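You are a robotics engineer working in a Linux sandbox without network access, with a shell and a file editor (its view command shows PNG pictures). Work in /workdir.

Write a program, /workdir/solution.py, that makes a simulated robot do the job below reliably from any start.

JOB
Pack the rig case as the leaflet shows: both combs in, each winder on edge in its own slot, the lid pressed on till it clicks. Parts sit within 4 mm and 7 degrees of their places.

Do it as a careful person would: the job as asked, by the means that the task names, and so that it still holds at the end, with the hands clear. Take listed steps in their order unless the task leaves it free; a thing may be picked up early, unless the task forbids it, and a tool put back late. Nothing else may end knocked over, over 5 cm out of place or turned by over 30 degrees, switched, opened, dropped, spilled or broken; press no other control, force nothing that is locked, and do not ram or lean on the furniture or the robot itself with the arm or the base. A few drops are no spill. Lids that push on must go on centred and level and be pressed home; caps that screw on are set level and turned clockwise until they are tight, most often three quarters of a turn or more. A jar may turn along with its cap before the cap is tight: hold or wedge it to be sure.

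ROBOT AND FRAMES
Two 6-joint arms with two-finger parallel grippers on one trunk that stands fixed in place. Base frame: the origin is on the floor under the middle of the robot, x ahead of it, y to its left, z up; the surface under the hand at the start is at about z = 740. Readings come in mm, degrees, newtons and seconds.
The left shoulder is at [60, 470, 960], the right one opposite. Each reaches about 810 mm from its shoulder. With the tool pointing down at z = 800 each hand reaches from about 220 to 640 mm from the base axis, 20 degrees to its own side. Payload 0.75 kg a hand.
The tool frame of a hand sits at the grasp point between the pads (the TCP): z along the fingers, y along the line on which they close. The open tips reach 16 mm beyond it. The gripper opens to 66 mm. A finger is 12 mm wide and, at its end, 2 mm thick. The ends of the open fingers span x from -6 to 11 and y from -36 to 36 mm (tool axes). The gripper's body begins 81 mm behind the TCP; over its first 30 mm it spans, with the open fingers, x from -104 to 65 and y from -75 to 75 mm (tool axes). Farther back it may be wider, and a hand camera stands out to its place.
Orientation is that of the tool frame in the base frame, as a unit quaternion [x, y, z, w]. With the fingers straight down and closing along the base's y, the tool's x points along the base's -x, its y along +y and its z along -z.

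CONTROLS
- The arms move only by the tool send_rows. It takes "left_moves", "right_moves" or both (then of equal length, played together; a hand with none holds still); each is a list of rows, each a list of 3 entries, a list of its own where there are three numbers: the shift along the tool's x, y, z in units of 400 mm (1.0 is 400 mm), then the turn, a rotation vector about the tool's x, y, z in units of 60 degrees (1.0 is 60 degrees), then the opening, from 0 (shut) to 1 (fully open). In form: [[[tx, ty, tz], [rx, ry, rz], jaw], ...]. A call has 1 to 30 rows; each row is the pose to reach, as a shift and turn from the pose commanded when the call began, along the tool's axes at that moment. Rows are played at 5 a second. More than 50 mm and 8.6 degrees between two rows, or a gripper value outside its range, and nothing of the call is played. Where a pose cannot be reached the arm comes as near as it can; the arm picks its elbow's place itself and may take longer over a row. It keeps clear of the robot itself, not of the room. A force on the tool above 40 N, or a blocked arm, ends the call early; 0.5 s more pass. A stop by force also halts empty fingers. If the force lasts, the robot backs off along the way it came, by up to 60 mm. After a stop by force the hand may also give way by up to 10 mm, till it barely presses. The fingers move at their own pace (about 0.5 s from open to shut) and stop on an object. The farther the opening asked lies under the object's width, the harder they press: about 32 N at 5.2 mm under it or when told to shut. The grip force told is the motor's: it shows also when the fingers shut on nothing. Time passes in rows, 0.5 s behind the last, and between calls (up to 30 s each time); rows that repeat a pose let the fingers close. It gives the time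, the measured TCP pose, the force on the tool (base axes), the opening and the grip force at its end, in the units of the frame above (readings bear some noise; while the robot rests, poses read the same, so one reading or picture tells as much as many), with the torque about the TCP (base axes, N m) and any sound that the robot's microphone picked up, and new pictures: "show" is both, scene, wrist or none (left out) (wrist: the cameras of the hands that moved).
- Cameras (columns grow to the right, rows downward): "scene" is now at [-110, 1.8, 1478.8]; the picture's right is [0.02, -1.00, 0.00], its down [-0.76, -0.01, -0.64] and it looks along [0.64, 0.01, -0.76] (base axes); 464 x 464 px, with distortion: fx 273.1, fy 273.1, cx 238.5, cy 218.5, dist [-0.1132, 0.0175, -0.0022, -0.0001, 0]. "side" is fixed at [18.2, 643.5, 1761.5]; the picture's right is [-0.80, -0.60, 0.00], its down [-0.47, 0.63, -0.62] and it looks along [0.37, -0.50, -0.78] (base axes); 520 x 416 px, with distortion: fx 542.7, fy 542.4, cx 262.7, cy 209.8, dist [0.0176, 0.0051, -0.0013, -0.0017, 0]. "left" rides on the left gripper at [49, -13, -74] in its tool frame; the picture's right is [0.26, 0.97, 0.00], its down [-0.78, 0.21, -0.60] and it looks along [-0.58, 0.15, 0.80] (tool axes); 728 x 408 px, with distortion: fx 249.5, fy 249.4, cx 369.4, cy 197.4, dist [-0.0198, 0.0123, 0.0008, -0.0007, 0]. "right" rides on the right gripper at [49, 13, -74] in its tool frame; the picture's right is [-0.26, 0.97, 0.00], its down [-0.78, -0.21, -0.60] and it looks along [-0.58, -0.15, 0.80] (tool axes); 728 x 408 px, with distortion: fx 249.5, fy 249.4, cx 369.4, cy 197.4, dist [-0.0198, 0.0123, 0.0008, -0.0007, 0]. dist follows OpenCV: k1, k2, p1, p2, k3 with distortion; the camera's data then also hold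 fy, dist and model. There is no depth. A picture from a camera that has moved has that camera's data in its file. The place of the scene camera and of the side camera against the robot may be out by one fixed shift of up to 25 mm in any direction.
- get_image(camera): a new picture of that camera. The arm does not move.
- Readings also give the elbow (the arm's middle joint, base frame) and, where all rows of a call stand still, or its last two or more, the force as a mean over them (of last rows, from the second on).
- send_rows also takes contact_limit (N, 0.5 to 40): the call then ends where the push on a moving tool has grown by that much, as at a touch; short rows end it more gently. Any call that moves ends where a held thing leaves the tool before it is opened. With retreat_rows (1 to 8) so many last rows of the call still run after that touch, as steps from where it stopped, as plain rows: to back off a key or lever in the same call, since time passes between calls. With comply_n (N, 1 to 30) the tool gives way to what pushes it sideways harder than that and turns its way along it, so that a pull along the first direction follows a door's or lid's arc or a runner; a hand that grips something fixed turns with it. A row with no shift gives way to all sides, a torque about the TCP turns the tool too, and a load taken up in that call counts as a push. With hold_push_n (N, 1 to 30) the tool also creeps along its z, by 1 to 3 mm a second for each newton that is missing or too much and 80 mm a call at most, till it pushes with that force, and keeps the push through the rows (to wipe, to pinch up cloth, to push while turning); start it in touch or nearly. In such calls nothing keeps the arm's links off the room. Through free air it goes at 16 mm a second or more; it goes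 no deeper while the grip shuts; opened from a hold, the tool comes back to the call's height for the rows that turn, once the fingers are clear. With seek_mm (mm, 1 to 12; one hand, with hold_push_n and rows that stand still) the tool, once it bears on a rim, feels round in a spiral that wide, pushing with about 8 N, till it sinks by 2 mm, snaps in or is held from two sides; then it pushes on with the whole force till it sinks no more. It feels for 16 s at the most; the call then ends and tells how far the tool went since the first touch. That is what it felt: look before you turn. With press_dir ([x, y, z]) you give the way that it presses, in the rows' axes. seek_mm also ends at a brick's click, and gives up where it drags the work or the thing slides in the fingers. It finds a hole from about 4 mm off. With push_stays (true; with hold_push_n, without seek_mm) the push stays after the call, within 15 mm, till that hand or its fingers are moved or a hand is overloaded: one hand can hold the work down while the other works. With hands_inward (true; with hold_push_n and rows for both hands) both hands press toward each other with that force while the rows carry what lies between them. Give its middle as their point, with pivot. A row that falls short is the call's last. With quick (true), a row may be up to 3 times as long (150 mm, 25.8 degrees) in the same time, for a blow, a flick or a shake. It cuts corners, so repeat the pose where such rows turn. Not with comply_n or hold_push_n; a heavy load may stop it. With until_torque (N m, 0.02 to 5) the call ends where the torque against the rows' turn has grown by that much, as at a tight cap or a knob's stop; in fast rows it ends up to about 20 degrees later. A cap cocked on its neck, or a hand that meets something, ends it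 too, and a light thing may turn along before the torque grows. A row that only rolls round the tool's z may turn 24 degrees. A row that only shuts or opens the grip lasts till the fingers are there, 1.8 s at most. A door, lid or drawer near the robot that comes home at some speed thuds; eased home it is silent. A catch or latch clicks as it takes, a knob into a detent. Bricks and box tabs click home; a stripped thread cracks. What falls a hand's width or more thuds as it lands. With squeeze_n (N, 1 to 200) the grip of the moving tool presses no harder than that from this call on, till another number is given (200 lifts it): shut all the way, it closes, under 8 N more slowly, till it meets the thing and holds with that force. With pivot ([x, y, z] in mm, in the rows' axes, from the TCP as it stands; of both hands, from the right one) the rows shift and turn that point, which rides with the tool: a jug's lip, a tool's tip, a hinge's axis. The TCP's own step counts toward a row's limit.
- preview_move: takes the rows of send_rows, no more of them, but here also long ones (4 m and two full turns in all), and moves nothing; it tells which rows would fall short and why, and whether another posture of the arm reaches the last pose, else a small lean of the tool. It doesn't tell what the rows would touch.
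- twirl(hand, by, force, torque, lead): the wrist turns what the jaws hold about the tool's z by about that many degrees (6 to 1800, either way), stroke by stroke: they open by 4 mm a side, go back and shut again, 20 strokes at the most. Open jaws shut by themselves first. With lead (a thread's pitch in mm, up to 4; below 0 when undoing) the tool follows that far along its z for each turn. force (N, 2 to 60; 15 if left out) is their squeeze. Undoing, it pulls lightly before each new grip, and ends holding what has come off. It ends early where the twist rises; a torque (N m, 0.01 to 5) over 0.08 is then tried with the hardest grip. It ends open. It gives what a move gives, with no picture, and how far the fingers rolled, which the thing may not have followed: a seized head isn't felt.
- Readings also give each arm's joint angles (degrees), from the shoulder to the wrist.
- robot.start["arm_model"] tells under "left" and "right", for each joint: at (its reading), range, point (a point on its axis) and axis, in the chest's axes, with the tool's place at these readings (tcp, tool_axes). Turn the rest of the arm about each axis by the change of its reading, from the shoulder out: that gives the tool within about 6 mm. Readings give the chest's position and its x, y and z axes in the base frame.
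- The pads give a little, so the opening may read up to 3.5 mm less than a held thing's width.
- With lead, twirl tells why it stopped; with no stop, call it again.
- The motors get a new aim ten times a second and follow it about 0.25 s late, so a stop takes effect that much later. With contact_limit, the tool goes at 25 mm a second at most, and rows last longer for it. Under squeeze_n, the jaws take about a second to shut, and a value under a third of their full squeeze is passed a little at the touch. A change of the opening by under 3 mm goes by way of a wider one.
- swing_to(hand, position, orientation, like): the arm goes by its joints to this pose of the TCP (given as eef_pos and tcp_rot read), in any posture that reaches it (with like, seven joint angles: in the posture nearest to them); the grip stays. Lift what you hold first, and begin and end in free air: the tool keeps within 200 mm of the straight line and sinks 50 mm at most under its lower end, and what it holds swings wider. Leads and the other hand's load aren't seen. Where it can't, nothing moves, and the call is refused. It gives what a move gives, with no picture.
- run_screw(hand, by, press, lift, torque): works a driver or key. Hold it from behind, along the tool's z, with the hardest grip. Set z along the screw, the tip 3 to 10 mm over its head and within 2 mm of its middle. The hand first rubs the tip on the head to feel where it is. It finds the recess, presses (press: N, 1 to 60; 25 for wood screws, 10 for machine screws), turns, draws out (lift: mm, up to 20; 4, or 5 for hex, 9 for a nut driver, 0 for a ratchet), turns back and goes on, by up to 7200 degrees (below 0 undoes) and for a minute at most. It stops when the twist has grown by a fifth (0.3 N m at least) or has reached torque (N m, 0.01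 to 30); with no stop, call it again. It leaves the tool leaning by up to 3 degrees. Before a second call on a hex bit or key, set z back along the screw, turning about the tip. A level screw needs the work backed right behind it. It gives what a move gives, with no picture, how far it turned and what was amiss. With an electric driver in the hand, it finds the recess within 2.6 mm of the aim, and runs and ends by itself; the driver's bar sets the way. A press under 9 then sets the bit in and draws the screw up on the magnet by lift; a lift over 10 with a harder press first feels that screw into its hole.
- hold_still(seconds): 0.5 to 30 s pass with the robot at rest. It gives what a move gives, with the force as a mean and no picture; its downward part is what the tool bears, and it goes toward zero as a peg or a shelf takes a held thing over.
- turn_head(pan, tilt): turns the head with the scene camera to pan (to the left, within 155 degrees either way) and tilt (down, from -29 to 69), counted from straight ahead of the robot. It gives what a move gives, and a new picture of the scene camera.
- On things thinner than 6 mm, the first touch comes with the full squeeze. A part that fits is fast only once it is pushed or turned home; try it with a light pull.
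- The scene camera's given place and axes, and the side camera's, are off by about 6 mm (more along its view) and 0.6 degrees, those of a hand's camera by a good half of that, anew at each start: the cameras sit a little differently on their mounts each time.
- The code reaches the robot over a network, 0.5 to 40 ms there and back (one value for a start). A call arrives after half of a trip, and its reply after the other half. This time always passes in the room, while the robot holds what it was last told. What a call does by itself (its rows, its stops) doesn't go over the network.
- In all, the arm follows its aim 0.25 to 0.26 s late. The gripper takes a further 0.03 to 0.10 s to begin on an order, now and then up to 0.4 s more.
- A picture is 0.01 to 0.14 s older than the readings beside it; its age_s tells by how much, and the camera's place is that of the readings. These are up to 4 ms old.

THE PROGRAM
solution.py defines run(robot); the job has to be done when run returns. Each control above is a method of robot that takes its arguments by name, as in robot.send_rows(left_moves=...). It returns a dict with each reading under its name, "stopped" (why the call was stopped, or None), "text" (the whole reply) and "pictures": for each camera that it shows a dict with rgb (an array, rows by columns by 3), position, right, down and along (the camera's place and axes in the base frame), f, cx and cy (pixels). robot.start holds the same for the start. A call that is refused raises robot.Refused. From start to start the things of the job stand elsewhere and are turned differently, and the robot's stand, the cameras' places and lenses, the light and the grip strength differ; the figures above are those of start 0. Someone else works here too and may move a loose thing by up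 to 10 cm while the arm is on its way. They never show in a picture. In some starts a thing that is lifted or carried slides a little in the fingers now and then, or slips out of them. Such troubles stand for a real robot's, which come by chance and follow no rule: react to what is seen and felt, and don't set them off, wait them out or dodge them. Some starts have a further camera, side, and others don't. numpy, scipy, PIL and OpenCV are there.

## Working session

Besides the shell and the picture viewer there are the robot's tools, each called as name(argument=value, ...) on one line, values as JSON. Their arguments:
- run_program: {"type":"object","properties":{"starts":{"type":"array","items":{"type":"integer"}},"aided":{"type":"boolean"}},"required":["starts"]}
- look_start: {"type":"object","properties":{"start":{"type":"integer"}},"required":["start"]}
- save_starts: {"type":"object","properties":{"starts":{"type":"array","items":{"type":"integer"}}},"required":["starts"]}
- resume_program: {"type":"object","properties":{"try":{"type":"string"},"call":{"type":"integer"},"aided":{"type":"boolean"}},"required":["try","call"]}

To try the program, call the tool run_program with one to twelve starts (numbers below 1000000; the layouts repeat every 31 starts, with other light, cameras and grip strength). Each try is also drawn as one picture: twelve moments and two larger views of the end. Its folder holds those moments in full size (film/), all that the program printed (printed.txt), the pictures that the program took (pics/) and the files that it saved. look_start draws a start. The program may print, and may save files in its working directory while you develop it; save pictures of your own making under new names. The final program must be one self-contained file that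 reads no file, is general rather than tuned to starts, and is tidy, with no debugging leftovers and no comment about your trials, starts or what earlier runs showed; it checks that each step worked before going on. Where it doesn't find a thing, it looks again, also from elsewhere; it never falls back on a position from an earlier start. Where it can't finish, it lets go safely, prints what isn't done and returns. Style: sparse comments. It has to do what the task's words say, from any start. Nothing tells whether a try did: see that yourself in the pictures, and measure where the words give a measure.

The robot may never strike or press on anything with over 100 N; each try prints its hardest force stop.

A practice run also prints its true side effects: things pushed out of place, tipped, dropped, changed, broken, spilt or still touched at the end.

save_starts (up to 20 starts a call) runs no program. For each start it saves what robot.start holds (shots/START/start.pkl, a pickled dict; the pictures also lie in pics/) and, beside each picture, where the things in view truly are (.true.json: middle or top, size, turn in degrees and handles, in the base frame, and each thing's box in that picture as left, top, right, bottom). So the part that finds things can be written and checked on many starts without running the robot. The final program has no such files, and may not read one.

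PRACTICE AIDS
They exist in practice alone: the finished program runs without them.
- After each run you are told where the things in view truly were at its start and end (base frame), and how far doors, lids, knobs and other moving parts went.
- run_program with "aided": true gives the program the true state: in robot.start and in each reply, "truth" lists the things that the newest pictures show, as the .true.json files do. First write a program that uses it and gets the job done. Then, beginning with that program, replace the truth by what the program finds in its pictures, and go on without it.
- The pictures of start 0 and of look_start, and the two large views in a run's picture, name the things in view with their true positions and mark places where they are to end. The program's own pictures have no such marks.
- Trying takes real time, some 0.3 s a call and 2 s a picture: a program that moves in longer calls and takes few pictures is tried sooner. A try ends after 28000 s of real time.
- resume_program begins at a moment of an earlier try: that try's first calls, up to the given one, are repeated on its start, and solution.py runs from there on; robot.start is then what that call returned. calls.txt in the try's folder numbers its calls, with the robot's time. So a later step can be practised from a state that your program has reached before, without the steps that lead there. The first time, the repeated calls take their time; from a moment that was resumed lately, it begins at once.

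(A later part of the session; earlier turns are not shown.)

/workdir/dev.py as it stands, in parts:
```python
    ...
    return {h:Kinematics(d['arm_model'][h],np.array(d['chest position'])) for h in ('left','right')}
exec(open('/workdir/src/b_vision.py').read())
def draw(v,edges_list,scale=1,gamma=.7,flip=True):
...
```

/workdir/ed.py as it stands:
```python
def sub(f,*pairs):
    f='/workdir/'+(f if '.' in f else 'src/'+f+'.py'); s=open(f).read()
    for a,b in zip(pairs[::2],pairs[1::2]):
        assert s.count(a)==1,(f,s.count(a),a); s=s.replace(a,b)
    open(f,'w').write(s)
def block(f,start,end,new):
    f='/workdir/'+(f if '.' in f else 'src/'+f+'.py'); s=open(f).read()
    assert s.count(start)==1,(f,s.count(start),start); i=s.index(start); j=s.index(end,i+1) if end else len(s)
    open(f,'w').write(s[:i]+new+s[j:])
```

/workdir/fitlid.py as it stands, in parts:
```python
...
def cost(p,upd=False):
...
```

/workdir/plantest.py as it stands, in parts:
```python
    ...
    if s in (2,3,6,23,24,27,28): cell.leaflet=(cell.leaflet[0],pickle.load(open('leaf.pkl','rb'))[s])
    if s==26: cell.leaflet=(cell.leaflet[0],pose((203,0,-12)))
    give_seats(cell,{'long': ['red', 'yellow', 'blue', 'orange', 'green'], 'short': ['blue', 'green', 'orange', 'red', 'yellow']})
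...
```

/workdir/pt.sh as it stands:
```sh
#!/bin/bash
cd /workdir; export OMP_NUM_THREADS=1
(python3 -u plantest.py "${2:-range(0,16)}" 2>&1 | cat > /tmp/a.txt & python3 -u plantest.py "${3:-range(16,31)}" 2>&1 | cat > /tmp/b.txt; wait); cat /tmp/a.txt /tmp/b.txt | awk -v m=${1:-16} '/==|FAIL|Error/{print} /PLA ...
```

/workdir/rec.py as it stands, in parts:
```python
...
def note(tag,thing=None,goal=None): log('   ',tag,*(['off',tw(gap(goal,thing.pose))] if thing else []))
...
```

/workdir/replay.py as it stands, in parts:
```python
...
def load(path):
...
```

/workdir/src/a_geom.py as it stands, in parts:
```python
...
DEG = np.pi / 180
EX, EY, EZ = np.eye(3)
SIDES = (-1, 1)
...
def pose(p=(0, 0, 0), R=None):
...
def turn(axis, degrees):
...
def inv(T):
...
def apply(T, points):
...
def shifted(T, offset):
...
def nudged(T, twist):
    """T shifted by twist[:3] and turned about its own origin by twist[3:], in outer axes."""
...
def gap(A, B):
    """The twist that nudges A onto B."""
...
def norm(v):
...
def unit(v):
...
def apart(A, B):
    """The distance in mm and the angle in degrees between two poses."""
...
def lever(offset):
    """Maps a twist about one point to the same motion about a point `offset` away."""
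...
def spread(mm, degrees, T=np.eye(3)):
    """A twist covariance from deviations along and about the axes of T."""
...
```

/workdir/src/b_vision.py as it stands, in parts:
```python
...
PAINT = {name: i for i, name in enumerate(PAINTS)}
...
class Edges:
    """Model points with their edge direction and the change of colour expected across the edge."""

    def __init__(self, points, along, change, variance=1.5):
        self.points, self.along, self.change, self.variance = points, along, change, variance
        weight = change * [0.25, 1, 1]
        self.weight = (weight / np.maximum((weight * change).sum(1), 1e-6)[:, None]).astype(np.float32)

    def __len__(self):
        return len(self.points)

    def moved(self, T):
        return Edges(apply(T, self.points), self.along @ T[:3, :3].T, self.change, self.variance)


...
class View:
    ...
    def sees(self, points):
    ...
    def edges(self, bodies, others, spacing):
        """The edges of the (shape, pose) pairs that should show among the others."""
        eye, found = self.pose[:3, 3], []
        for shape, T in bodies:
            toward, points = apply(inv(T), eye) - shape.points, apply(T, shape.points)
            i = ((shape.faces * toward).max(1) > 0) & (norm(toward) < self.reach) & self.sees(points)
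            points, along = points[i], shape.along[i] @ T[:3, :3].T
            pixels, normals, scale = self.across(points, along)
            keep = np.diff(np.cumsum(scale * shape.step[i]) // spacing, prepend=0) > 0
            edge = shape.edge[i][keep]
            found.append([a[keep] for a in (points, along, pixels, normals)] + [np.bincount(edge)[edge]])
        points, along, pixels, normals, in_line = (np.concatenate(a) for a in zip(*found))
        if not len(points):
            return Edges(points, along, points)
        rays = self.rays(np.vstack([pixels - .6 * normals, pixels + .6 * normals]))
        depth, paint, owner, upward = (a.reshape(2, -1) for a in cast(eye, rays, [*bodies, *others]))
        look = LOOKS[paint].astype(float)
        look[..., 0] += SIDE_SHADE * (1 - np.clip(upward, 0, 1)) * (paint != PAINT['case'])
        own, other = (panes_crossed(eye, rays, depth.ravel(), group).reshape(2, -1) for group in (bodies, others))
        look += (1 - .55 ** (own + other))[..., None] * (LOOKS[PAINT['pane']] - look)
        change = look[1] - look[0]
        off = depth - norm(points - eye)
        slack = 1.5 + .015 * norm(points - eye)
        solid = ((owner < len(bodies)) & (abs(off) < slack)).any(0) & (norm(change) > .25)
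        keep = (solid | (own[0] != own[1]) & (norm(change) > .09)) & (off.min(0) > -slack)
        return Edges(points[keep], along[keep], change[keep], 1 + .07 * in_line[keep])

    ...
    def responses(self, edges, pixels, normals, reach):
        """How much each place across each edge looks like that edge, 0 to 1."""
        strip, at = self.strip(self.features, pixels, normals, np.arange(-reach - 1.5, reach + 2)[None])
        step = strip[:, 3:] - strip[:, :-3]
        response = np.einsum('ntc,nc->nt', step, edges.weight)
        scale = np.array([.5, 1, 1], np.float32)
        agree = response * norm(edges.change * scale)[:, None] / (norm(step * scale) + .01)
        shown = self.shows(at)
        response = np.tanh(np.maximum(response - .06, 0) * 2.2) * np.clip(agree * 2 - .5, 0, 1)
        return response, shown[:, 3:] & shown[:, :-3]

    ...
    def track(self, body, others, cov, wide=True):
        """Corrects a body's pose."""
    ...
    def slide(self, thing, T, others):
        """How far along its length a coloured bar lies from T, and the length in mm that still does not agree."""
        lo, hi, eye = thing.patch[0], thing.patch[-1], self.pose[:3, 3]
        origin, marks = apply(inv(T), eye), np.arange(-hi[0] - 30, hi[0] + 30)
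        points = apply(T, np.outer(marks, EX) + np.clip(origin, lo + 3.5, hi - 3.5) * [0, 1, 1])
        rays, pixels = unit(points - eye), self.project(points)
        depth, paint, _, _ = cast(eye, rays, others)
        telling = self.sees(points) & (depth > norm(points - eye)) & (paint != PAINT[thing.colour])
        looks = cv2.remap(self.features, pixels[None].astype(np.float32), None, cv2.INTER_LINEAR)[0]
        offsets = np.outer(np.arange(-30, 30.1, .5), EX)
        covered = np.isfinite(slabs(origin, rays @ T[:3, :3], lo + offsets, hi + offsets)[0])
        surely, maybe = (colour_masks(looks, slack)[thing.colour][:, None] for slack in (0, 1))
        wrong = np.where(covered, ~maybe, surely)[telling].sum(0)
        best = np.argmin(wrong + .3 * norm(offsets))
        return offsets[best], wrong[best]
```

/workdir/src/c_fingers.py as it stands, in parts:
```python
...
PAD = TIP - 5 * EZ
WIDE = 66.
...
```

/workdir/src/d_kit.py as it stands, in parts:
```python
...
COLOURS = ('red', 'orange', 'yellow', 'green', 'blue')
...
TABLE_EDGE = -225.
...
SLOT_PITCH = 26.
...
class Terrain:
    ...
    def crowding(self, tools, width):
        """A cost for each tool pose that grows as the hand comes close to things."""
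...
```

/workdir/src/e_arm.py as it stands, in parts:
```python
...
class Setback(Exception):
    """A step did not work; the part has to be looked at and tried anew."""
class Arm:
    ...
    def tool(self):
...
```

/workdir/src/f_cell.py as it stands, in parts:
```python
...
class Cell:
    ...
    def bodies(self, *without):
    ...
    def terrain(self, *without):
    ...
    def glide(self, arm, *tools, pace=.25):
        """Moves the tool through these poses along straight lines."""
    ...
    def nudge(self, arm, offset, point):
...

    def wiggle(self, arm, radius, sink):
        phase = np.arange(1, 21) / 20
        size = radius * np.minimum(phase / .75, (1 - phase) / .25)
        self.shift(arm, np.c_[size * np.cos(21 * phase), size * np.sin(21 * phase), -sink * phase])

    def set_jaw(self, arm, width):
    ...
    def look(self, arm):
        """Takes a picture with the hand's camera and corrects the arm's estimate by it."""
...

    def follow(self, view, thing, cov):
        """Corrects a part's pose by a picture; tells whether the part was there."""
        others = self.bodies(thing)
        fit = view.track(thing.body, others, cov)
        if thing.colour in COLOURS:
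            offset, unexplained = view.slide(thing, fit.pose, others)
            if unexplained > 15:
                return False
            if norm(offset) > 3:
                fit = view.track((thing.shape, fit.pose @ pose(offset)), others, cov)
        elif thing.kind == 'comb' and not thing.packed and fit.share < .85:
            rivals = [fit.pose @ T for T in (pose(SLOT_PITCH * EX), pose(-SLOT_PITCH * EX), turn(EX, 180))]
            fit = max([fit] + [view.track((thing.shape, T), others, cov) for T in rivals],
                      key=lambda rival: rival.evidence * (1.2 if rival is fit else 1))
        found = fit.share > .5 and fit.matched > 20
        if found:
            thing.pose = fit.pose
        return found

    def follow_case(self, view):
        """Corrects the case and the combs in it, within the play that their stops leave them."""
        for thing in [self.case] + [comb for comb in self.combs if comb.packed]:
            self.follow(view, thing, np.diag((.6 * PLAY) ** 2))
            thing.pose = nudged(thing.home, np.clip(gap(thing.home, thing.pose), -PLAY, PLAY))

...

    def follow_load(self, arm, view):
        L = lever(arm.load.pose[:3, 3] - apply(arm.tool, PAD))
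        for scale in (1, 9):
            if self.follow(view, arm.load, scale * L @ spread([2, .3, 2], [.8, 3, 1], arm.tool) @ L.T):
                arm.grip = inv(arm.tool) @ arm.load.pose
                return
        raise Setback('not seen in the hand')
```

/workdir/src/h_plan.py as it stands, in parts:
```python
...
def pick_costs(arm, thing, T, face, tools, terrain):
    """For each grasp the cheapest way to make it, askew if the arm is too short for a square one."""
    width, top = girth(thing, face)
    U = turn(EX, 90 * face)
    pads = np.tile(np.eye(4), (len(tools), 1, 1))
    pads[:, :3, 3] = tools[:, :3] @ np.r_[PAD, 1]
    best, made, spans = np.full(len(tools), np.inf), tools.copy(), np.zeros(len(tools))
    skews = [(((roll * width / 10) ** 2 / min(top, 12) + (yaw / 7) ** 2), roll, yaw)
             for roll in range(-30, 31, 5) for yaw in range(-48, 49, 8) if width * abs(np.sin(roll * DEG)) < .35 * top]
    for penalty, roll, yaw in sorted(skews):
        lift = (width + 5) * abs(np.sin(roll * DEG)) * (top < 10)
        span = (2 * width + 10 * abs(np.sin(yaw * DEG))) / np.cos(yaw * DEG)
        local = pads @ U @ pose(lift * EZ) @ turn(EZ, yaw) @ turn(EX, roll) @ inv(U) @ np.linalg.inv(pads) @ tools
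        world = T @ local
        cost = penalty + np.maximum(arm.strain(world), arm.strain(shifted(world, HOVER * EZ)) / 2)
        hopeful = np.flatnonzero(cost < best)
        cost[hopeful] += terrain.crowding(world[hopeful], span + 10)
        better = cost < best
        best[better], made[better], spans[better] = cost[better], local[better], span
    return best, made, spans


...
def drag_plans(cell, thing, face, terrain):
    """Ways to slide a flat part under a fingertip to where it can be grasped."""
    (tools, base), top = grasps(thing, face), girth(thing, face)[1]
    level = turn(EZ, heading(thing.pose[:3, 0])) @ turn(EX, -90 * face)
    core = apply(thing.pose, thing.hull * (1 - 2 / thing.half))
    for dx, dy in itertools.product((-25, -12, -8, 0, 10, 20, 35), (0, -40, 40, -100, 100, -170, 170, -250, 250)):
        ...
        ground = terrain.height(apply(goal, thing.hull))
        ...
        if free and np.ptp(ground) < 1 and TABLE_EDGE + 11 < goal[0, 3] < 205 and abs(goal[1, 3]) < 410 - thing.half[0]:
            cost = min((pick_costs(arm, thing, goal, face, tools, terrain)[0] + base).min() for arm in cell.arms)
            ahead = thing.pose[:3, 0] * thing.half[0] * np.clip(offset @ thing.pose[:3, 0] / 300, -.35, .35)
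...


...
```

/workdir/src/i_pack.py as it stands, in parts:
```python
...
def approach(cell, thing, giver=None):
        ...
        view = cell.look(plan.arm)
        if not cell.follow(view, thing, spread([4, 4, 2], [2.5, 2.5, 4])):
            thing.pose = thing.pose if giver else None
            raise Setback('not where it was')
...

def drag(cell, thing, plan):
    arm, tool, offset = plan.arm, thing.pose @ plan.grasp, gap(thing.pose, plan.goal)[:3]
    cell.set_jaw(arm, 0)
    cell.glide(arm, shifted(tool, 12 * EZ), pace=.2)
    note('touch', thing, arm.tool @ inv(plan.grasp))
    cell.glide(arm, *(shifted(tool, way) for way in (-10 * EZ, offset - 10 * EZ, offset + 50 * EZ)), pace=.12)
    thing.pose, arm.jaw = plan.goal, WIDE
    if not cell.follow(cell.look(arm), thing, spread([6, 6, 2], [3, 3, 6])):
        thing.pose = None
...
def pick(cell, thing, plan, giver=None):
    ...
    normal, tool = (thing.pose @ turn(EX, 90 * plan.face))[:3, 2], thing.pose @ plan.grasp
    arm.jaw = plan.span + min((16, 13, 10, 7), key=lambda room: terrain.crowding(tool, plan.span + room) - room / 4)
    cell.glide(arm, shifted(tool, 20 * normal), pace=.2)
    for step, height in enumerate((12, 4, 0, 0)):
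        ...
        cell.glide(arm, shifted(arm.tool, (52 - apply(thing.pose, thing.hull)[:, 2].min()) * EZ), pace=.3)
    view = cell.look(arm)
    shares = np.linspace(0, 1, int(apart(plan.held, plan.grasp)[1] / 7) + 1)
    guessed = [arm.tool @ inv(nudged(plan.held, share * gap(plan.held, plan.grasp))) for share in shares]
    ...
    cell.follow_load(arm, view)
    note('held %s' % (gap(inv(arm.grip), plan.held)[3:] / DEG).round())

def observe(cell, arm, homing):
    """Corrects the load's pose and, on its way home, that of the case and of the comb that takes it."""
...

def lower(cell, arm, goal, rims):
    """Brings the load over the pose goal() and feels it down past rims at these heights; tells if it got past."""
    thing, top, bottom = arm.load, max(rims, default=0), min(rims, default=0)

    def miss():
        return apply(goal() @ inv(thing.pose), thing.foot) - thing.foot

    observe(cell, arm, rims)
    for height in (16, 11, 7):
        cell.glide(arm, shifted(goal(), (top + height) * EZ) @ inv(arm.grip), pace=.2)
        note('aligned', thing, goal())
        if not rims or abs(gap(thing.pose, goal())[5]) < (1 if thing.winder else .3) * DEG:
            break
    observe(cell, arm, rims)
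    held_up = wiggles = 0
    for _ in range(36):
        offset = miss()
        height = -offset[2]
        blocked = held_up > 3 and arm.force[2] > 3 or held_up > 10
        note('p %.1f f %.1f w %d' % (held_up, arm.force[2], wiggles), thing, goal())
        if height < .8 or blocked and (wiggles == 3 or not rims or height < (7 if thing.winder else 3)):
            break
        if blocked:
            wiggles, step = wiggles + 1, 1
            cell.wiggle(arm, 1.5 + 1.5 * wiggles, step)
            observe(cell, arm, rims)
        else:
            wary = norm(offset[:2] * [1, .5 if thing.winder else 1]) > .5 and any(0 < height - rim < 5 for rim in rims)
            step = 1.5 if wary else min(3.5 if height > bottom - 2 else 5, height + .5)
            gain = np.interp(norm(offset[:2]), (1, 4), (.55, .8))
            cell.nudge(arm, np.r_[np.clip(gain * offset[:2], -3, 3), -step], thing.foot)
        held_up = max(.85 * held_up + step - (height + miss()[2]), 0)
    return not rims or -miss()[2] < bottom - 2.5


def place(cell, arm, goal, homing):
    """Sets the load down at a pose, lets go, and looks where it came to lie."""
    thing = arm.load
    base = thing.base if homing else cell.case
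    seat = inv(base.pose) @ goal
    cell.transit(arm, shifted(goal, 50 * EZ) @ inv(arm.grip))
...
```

```bash
cd /workdir && export OMP_NUM_THREADS=1
PYTHONPATH=. python3 - <<'E'
from ed import *
sub('b_vision','''    """Model points with their edge direction and the change of colour expected across the edge."""

    def __init__(self, points, along, change, variance=1.5):
        self.points, self.along, self.change, self.variance = points, along, change, variance
''','''    """Model points with their edge direction and the change of colour across the edge; at folds it may go either way."""

    def __init__(self, points, along, change, variance=1.5, folds=False):
        self.points, self.along, self.change, self.variance, self.folds = points, along, change, variance, folds
''',"self.change, self.variance)\n","self.change, self.variance, self.folds)\n",
"""        return Edges(points[keep], along[keep], change[keep], 1 + .07 * in_line[keep])""",
"""        folds = (paint[0] == paint[1]) & (paint[0] >= PAINT['red'])
        return Edges(points[keep], along[keep], change[keep], 1 + .07 * in_line[keep], folds[keep, None])""",
"""        response = np.einsum('ntc,nc->nt', step, edges.weight)
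""","""        response = np.einsum('ntc,nc->nt', step, edges.weight)
        response = np.maximum(response, -.7 * response * edges.folds)
""",
"""        telling = self.sees(points) & (depth > norm(points - eye)) & (paint != PAINT[thing.colour])
""","""        behind = depth - norm(points - eye)
        telling = self.sees(points) & (behind > 0) & (paint != PAINT[thing.colour])
        uncluttered = (paint > PAINT['table']) | (behind < 45)
""","np.where(covered, ~maybe, surely)","np.where(covered, ~maybe, surely & uncluttered[:, None])")
block('f_cell',"    def follow(self,","    def follow_case(",'''    def follow(self, view, thing, cov, rivals=(), least=.5):
        """Corrects a part's pose by a picture, also trying the poses `rivals`; tells whether the part was there."""
        others = self.bodies(thing)

        def best(fit, poses):
            return max([fit] + [view.track((thing.shape, T), others, cov) for T in poses],
                       key=lambda rival: rival.evidence * (1.2 if rival is fit else 1))

        fit = best(view.track(thing.body, others, cov), rivals)
        if thing.colour in COLOURS:
            offset, unexplained = view.slide(thing, fit.pose, others)
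            if unexplained > 15:
                return False
            if norm(offset) > 3:
                fit = view.track((thing.shape, fit.pose @ pose(offset)), others, cov)
        elif thing.kind == 'comb' and not thing.packed and all(thing is not arm.load for arm in self.arms):
            if fit.share < .85 and view.sees(apply(fit.pose, thing.patch)).mean() > .7:
                fit = best(fit, [fit.pose @ pose(side * SLOT_PITCH * EX) for side in SIDES])
        found = fit.share > least and fit.matched > 20
        if found:
            thing.pose = fit.pose
        return found

''')
block('f_cell',"    def follow_load(",None,'''    def follow_load(self, arm, view, rivals=()):
        L = lever(arm.load.pose[:3, 3] - apply(arm.tool, PAD))
        for scale, least in ((1, .5), (9, .6), (1, .33)):
            if self.follow(view, arm.load, scale * L @ spread([2, .3, 2], [.8, 3, 1], arm.tool) @ L.T, rivals, least):
                arm.grip = inv(arm.tool) @ arm.load.pose
                return
        raise Setback('not seen in the hand')
''')
sub('f_cell',"""    def wiggle(self""",'''    def roll(self, arm, angle):
        """Turns the last joint alone, taking up its play."""
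        play, arm.way[5] = (np.sign(angle) - arm.way[5]) * arm.FRICTION[5], np.sign(angle)
        self.play(arm, [arm.aim + np.eye(6)[5] * (angle + play)])

    def wiggle(self''')
sub('i_pack',"""        if not cell.follow(view, thing, spread([4, 4, 2], [2.5, 2.5, 4])):
            thing.pose = thing.pose if""","""        righted = [thing.pose @ turn(EX, 180)] * (thing.kind == 'comb' and plan.face == 2)
        if not cell.follow(view, thing, spread([4, 4, 2], [2.5, 2.5, 4]), righted):
            thing.pose = thing.pose if""",
"""    cell.set_jaw(arm, 0)
    cell.glide(arm, shifted(tool, 12 * EZ), pace=.2)
    note('touch', thing, arm.tool @ inv(plan.grasp))
""","""    offset += 2 * unit(offset * [1, 1, 0])
    cell.set_jaw(arm, 0)
    cell.glide(arm, shifted(tool, 12 * EZ), pace=.2)
""",
"""    thing.pose, arm.jaw = plan.goal, WIDE
    if not cell.follow(cell.look(arm), thing, spread([6, 6, 2], [3, 3, 6])):""",
"""    unmoved = [thing.pose @ turn(EX, roll) for roll in (-18, 0, 18)]
    thing.pose, arm.jaw = plan.goal, WIDE
    if not cell.follow(cell.look(arm), thing, spread([6, 6, 2], [3, 3, 6]), unmoved):""",
"""    arm.jaw = plan.span + min((16, 13, 10, 7), key=lambda room: terrain.crowding(tool, plan.span + room) - room / 4)
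""","""    openings = np.minimum(plan.span + np.array([16, 13, 10, 7]), WIDE)
    arm.jaw = min(openings, key=lambda opening: terrain.crowding(tool, opening) - opening / 4)
""")
block('i_pack',"    view = cell.look(arm)\n    shares","    note('held",'''    askew = [arm.tool @ inv(nudged(plan.held, share * gap(plan.held, plan.grasp) * [0, 0, 0, 0, 1, 1]))
             for share in np.linspace(0, 1, int(apart(plan.held, plan.grasp)[1] / 7) + 1)[1:] if width > 20]
    cell.follow_load(arm, cell.look(arm), askew)
''')
block('i_pack',"def lower(","def place(",'''def lower(cell, arm, goal, rims):
    """Brings the load over the pose goal() and feels it down past rims at these heights; tells if it got past."""
    thing, top, bottom = arm.load, max(rims, default=0), min(rims, default=0)
    weights, play, near = ([1, .5], 1, 7) if thing.winder else ([1, 1], .3, 3)

    def miss():
        return apply(goal() @ inv(thing.pose), thing.foot) - thing.foot

    observe(cell, arm, rims)
    cell.glide(arm, shifted(goal(), (top + 14) * EZ) @ inv(arm.grip), pace=.2)
    note('aligned', thing, goal())
    observe(cell, arm, rims)
    held_up = wiggles = slides = 0
    for _ in range(45):
        height, yaw = -miss()[2], gap(thing.pose, goal())[5]
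        blocked = held_up > 3 and arm.force[2] > 3 or held_up > 10
        note('p %.1f f %.1f w %d' % (held_up, arm.force[2], wiggles), thing, goal())
        if height < .8 or blocked and (wiggles == 3 or not rims or height < near):
            break
        if rims and abs(yaw) > play * DEG and (blocked or height > bottom):
            cell.roll(arm, .8 * yaw / arm.tool[2, 2])
        offset = miss()[:2]
        beside = norm(offset * weights) > .5
        if blocked and (slides == 3 or not beside):
            wiggles, slides, step = wiggles + 1, 0, 1 if arm.force[2] < 7 else -1
            cell.wiggle(arm, 1.5 + 1.5 * wiggles, step)
            observe(cell, arm, rims)
        elif blocked:
            slides, step = slides + 1, .5 if arm.force[2] < 7 else -1
            cell.nudge(arm, np.r_[unit(offset) * np.clip(norm(offset), .8, 2.5), -step], thing.foot)
        else:
            wary = beside and any(0 < height - rim < 5 for rim in rims)
            step = 1.5 if wary else min(3.5 if height > bottom - 2 else 5, height + .5)
            gain = np.interp(norm(offset), (1, 4), (.55, .8))
            cell.nudge(arm, np.r_[np.clip(gain * offset, -3, 3), -step], thing.foot)
        held_up = max((1 if blocked else .85) * held_up + step - (height + miss()[2]), 0)
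    return not rims or -miss()[2] < bottom - 2.5


''')
sub('h_plan',"""        cost[hopeful] += terrain.crowding(world[hopeful], span + 10)
""","""        swung = apply(world[hopeful] @ np.linalg.inv(tools[hopeful]), thing.hull)
        cost[hopeful] += terrain.crowding(world[hopeful], span + 10) + (terrain.depth(swung, 4) - resting).clip(0) / 2
""","""    skews = [(""","""    resting = terrain.depth(apply(T, thing.hull), 4) + 3
    skews = [(""")
block('h_plan',"    core = apply(","            cost = min((pick","""    core = thing.hull * (1 - [8, 1, 4] / thing.half)
    depth = terrain.depth(apply(thing.pose, core), 0)
    xs = np.unique(np.clip(thing.pose[0, 3] + np.array([-25, -12, -6, 0, 6, 12, 20, 35]), TABLE_EDGE + 12, 205))
    for x, dy in itertools.product(xs, (0, -40, 40, -100, 100, -170, 170, -250, 250)):
        goal = shifted(level, (x, thing.pose[1, 3] + dy, 0))
        ground = terrain.height(apply(goal, core))
        goal[2, 3] = ground.max() + top
        offset = gap(thing.pose, goal)[:3]
        free = terrain.depth(apply(thing.pose, core) + np.linspace(0, offset * [1, 1, 0], 30)[:, None], 0).max() < depth + 1
        if free and np.ptp(ground) < 1 and norm(offset[:2]) > 3 * max(1, -offset[2]) and abs(goal[1, 3]) < 410 - thing.half[0]:
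""")
sub('plantest.py',"    if s==26: cell.leaflet=(cell.leaflet[0],pose((203,0,-12)))","""    if s==26: cell.leaflet=(cell.leaflet[0],pose((211,32,-12)))
    if s==3: cell.leaflet=(cell.leaflet[0],pose((210,-38,-12))@turn(EZ,9.7))
    if s==2: cell.leaflet=(cell.leaflet[0],pose((196,-82,-12)))""")
E
./mk.sh; time ./pt.sh 14 "(2,3,6)" "(24,26,27,28)"
```

```text
== 2 [ 507. -155.  752.]
 comb at [-196. 45. 3.] right home cost 16.21 face 0 pad [-13. 0. 5.5] pitch 40.0 skew [-5. 0.3 -8. ] goal [0. 45.6 12.5] 
 long orange at [145. 212. 3.] left aside cost 20.39 face 0 pad [-24. 0. 8.] pitch 40.0 skew [20. 1.4 7.9] goal [-130. 120. 15.] 
 short blue at [163. 351. -1.] left aside cost 73.62 face 1 pad [-12. -0. 3.8] pitch 48.0 skew [0. 0. -48.] goal [-145. 120. 4.5] 
== 3 [507.  45. 752.]
 short yellow at [-207. -37. -7.] right pass cost 14.76 face 3 pad [24. -0. 2.9] pitch 16.0 skew [0. 0. 0.] goal [-117. -45. 85.] 
 short green at [160. 61. -7.] left drag cost 72.12 face 1 pad [-13.4 0.2 11.4] pitch -39.26 skew [0. 0. 0.] goal [154. 311. -7.5] 
 short green at [154. 311. -7.5] left drag cost 25.45 face 1 pad [0.8 2.9 10.8] pitch -19.73 skew [0. 0. 0.] goal [166. 311. -7.5] 
 short green at [166. 311. -7.5] left pass cost 16.86 face 1 pad [-24. 0. 3.4] pitch 24.0 skew [0. -0. 24.] goal [-117. -45. 85.] 
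== 6 [ 507. -105.  752.]
 short yellow at [172. 331. -1.] left pass cost 21.94 face 1 pad [0. 0. 3.8] pitch 40.0 skew [-0. -0. -24.] goal [-117. 105. 85.] 
 short blue at [155. 253. -7.] left drag cost 18.65 face 3 pad [12.8 -1.8 11.3] pitch -29.74 skew [0. 0. 0.] goal [175. 353. -7.5] 
== 24 [507. -55. 752.]
 short green at [148. 97. 3.] left aside cost 26.28 face 0 pad [24. 0. 8.] pitch 32.0 skew [-30. -0. 0.] goal [-115. 90. 15.] 
 short blue at [162. 303. -7.] left pass cost 36.17 face 3 pad [24. -0. 3.6] pitch 32.0 skew [-4.9 -1. 24. ] goal [-117. 55. 85.] 
== 26 [ 507. -155.  752.]
 short green at [123. 183. 15.] left aside cost 19.93 face 0 pad [-24. 0. 8.] pitch 40.0 skew [20. 1.4 7.9] goal [-130. 180. 15.] 
 short blue at [157. -27. -7.] right drag cost 23.81 face 3 pad [-13.1 -1.8 11.3] pitch -29.9 skew [0. 0. 0.] goal [169. -127. -7.5] 
== 27 [557.  -5. 752.]
 short blue at [132. 95. 15.] left home cost 38.91 face 0 pad [24. 0. 12.] pitch 40.0 skew [-29.6 -6.3 23.4] goal [-52.3 -68.8 22. ] 
== 28 [507.  -5. 752.]
 long orange at [159. 243. -7.] left drag cost 18.47 face 3 pad [20.1 -2.7 10.9] pitch -20.0 skew [0. 0. 0.] goal [171. 343. -7.5] 
real	1m16.545s
user	1m57.516s
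sys	0m3.002s
```

```bash
cd /workdir && export OMP_NUM_THREADS=1 && ls ds; cat tf.py | head -50; cat mkds2.py
```

```text
follow.pkl
lid.pkl
r1.pkl
r12.pkl
r19.pkl
r20.pkl
r22.pkl
r30.pkl
r7.pkl
r9.pkl
rel1.pkl
rel9.pkl
s0.pkl
s1.pkl
s10.pkl
s11.pkl
s12.pkl
s13.pkl
s14.pkl
s15.pkl
s16.pkl
s17.pkl
s18.pkl
s19.pkl
s2.pkl
s20.pkl
s21.pkl
s22.pkl
s23.pkl
s24.pkl
s25.pkl
s26.pkl
s27.pkl
s28.pkl
s29.pkl
s3.pkl
s30.pkl
s31.pkl
s32.pkl
s33.pkl
s4.pkl
s5.pkl
s6.pkl
s7.pkl
s8.pkl
s9.pkl
exec(open('/workdir/dsl.py').read())
import os
S=[]
def note(s): S.append(s.split()[-1])
class FC(Cell):
    def __init__(s):
        s.board,s.case=B[0],Thing('case','case'); s.case.pose=np.eye(4); s.things=mkthings(); s.lid=s.things[-1]; s.arms=[]
    def inspect(s,p,*a): raise Setback()
def err(x,T):
    t=x.t; yaw=np.arctan2(T[1,0],T[0,0])/DEG-t['yaw']-90*(x.kind=='comb'); tilt=np.arccos(np.clip(abs(T[2,2]) if x.winder else T[2,2],-1,1))/DEG
    return norm(T[:3,3]-t['centre']),abs((yaw+90)%180-90),abs(tilt-min(t['tilt'],180-t['tilt']))
ORD={'long': ['red', 'yellow', 'blue', 'orange', 'green'], 'short': ['blue', 'green', 'orange', 'red', 'yellow']}
if __name__=='__main__':
  for n in sys.argv[1:]:
    V,T=loadds(n); V=V[:int(os.environ.get('NV',12))]; V[0].reach,V[0].spacing=2000,1.7; th=truethings(T); t0=time.time(); C=[Chart(v) for v in V]; c=FC()
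    try: find_leaflet(c,C[0]); P=c.leaflet[1]; o=0; print('==',n,P[:3,3].round(),(rotvec(c.leaflet[1])[2]/DEG).round(),o and o==ORD,end='\n' if n[0]=='r' else ' ')
    except Setback as e: print('==',n,e)
    if n[0]=='s': continue
    for x in sorted(c.things,key=lambda t:-t.half[0]):
        S.clear(); search(c,C,x)
        print('  %s %s %s;'%(x.name.replace(' winder',''),S[:2],x.pose is not None and '%.1f %.1f %.1f'%min(err(y,x.pose) for y in th if y.name==x.name)),end='')
    print('%.1fs'%(time.time()-t0))
# mkds2.py run until name : located views of a run (scene first) + truth
import sys,pickle,glob
from replay import *
import numpy as np, dev
def pk(v): return dict(rgb=v.rgb.astype(np.uint8),f=v.focal[0],fy=v.focal[1],cx=v.centre[0],cy=v.centre[1],dist=v.dist,position=v.pose[:3,3],right=v.pose[:3,0],down=v.pose[:3,1],along=v.pose[:3,2],clear=v.clear,n=getattr(v,'n',0))
def tr(s):
    T=dev.truth(s%31); o=np.array([t for t in T if t['name']=='rig case'][0]['centre'])-[0,0,12]
    return [dict(name=t['name'],centre=np.array(t['centre'])-o,yaw=t['yaw'],tilt=t['tilt'],size=t['size']) for t in T]
d='runs/'+sys.argv[1]; G=load(d+'/solution.py'); V=[]
G['HOOK']=lambda k,v,*a: k=='look' and V.append(v)
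ov=G['overview']
def o2(c):
    r=ov(c); V.append(r[0].view); return r
G['overview']=o2
if len(sys.argv)>4: G['guesses']=lambda *a:[]
replay(G,d,int(sys.argv[2])); s=int(d.split('start')[1])
pickle.dump(([pk(v) for v in V],tr(s)),open(f'ds/{sys.argv[3]}.pkl','wb')); print(len(V))
```

```bash
cd /workdir && export OMP_NUM_THREADS=1 && (python3 tf.py r9 r12 & python3 tf.py r22 r20 > /tmp/b.txt; wait; cat /tmp/b.txt) | sed "s/long /L/g; s/short /S/g; s/'//g"
```

```text
== r9 [206.   3. -12.] 8.0 0
  lid [0.59] 4.7 0.2 1.0;  comb [0.58] 1.6 0.2 2.9;  comb [0.00, 0.00] False;  Lred [0.82] 0.3 0.1 0.2;  Lorange [0.82] 1.2 0.2 3.0;  Lyellow [0.61] 0.5 0.6 4.5;  Lgreen [0.80] 1.2 0.1 1.0;  Lblue [0.79] 0.9 0.0 0.2;  Sred [0.87] 0.5 0.4 0.3;  Sorange [0.72] 1.3 0.2 1.0;  Syellow [0.77] 0.5 0.2 0.6;  Sgreen [0.86] 0.9 0.1 2.2;  Sblue [0.77] 0.5 0.6 0.1;11.4s
== r12 [171.  -6. -12.] 3.0 0
  lid [0.62] 1.0 0.6 0.3;  comb [0.00, 0.00] False;  comb [0.00, 0.00] False;  Lred [0.85] 0.3 0.0 0.3;  Lorange [0.74] 1.1 0.0 0.4;  Lyellow [0.81] 0.5 0.0 0.3;  Lgreen [0.51, 0.51] False;  Lblue [0.88] 0.4 0.2 0.3;  Sred [0.73] 0.4 0.1 1.0;  Sorange [0.79] 0.2 0.0 0.1;  Syellow [0.77] 0.3 0.0 0.1;  Sgreen [0.79] 0.8 0.2 0.7;  Sblue [0.77] 1.2 0.1 2.4;18.1s
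== r22 [217. -56. -12.] 6.0 0
  lid [0.73] 0.3 0.3 0.3;  comb [0.80] 0.5 0.6 0.2;  comb [0.74] 1.2 0.2 0.6;  Lred [0.78] 0.4 0.0 0.2;  Lorange [0.90] 1.4 0.6 1.3;  Lyellow [0.75] 1.0 0.6 2.6;  Lgreen [0.52, 0.52] False;  Lblue [0.78] 0.5 0.0 0.4;  Sred [0.80] 1.0 0.0 1.4;  Sorange [0.81] 0.5 0.1 0.5;  Syellow [0.75] 0.4 0.1 1.0;  Sgreen [0.81] 1.4 1.0 2.8;  Sblue [0.82] 0.6 0.6 1.0;13.8s
== r20 [217.   7. -12.] -1.0 0
  lid [0.51] 9.0 0.2 0.6;  comb [0.79] 0.6 0.0 0.3;  comb [0.74] 1.0 0.0 0.5;  Lred [0.86] 0.8 0.1 0.8;  Lorange [0.74] 0.3 0.0 0.2;  Lyellow [0.82] 0.4 0.0 0.2;  Lgreen [0.83] 0.3 0.1 0.8;  Lblue [0.87] 0.6 0.1 0.7;  Sred [0.17, 0.17] False;  Sorange [0.77] 0.4 0.1 0.2;  Syellow [0.78] 0.4 0.0 0.2;  Sgreen [0.76] 0.5 0.3 1.6;  Sblue [0.79] 0.3 0.1 0.6;16.8s
```

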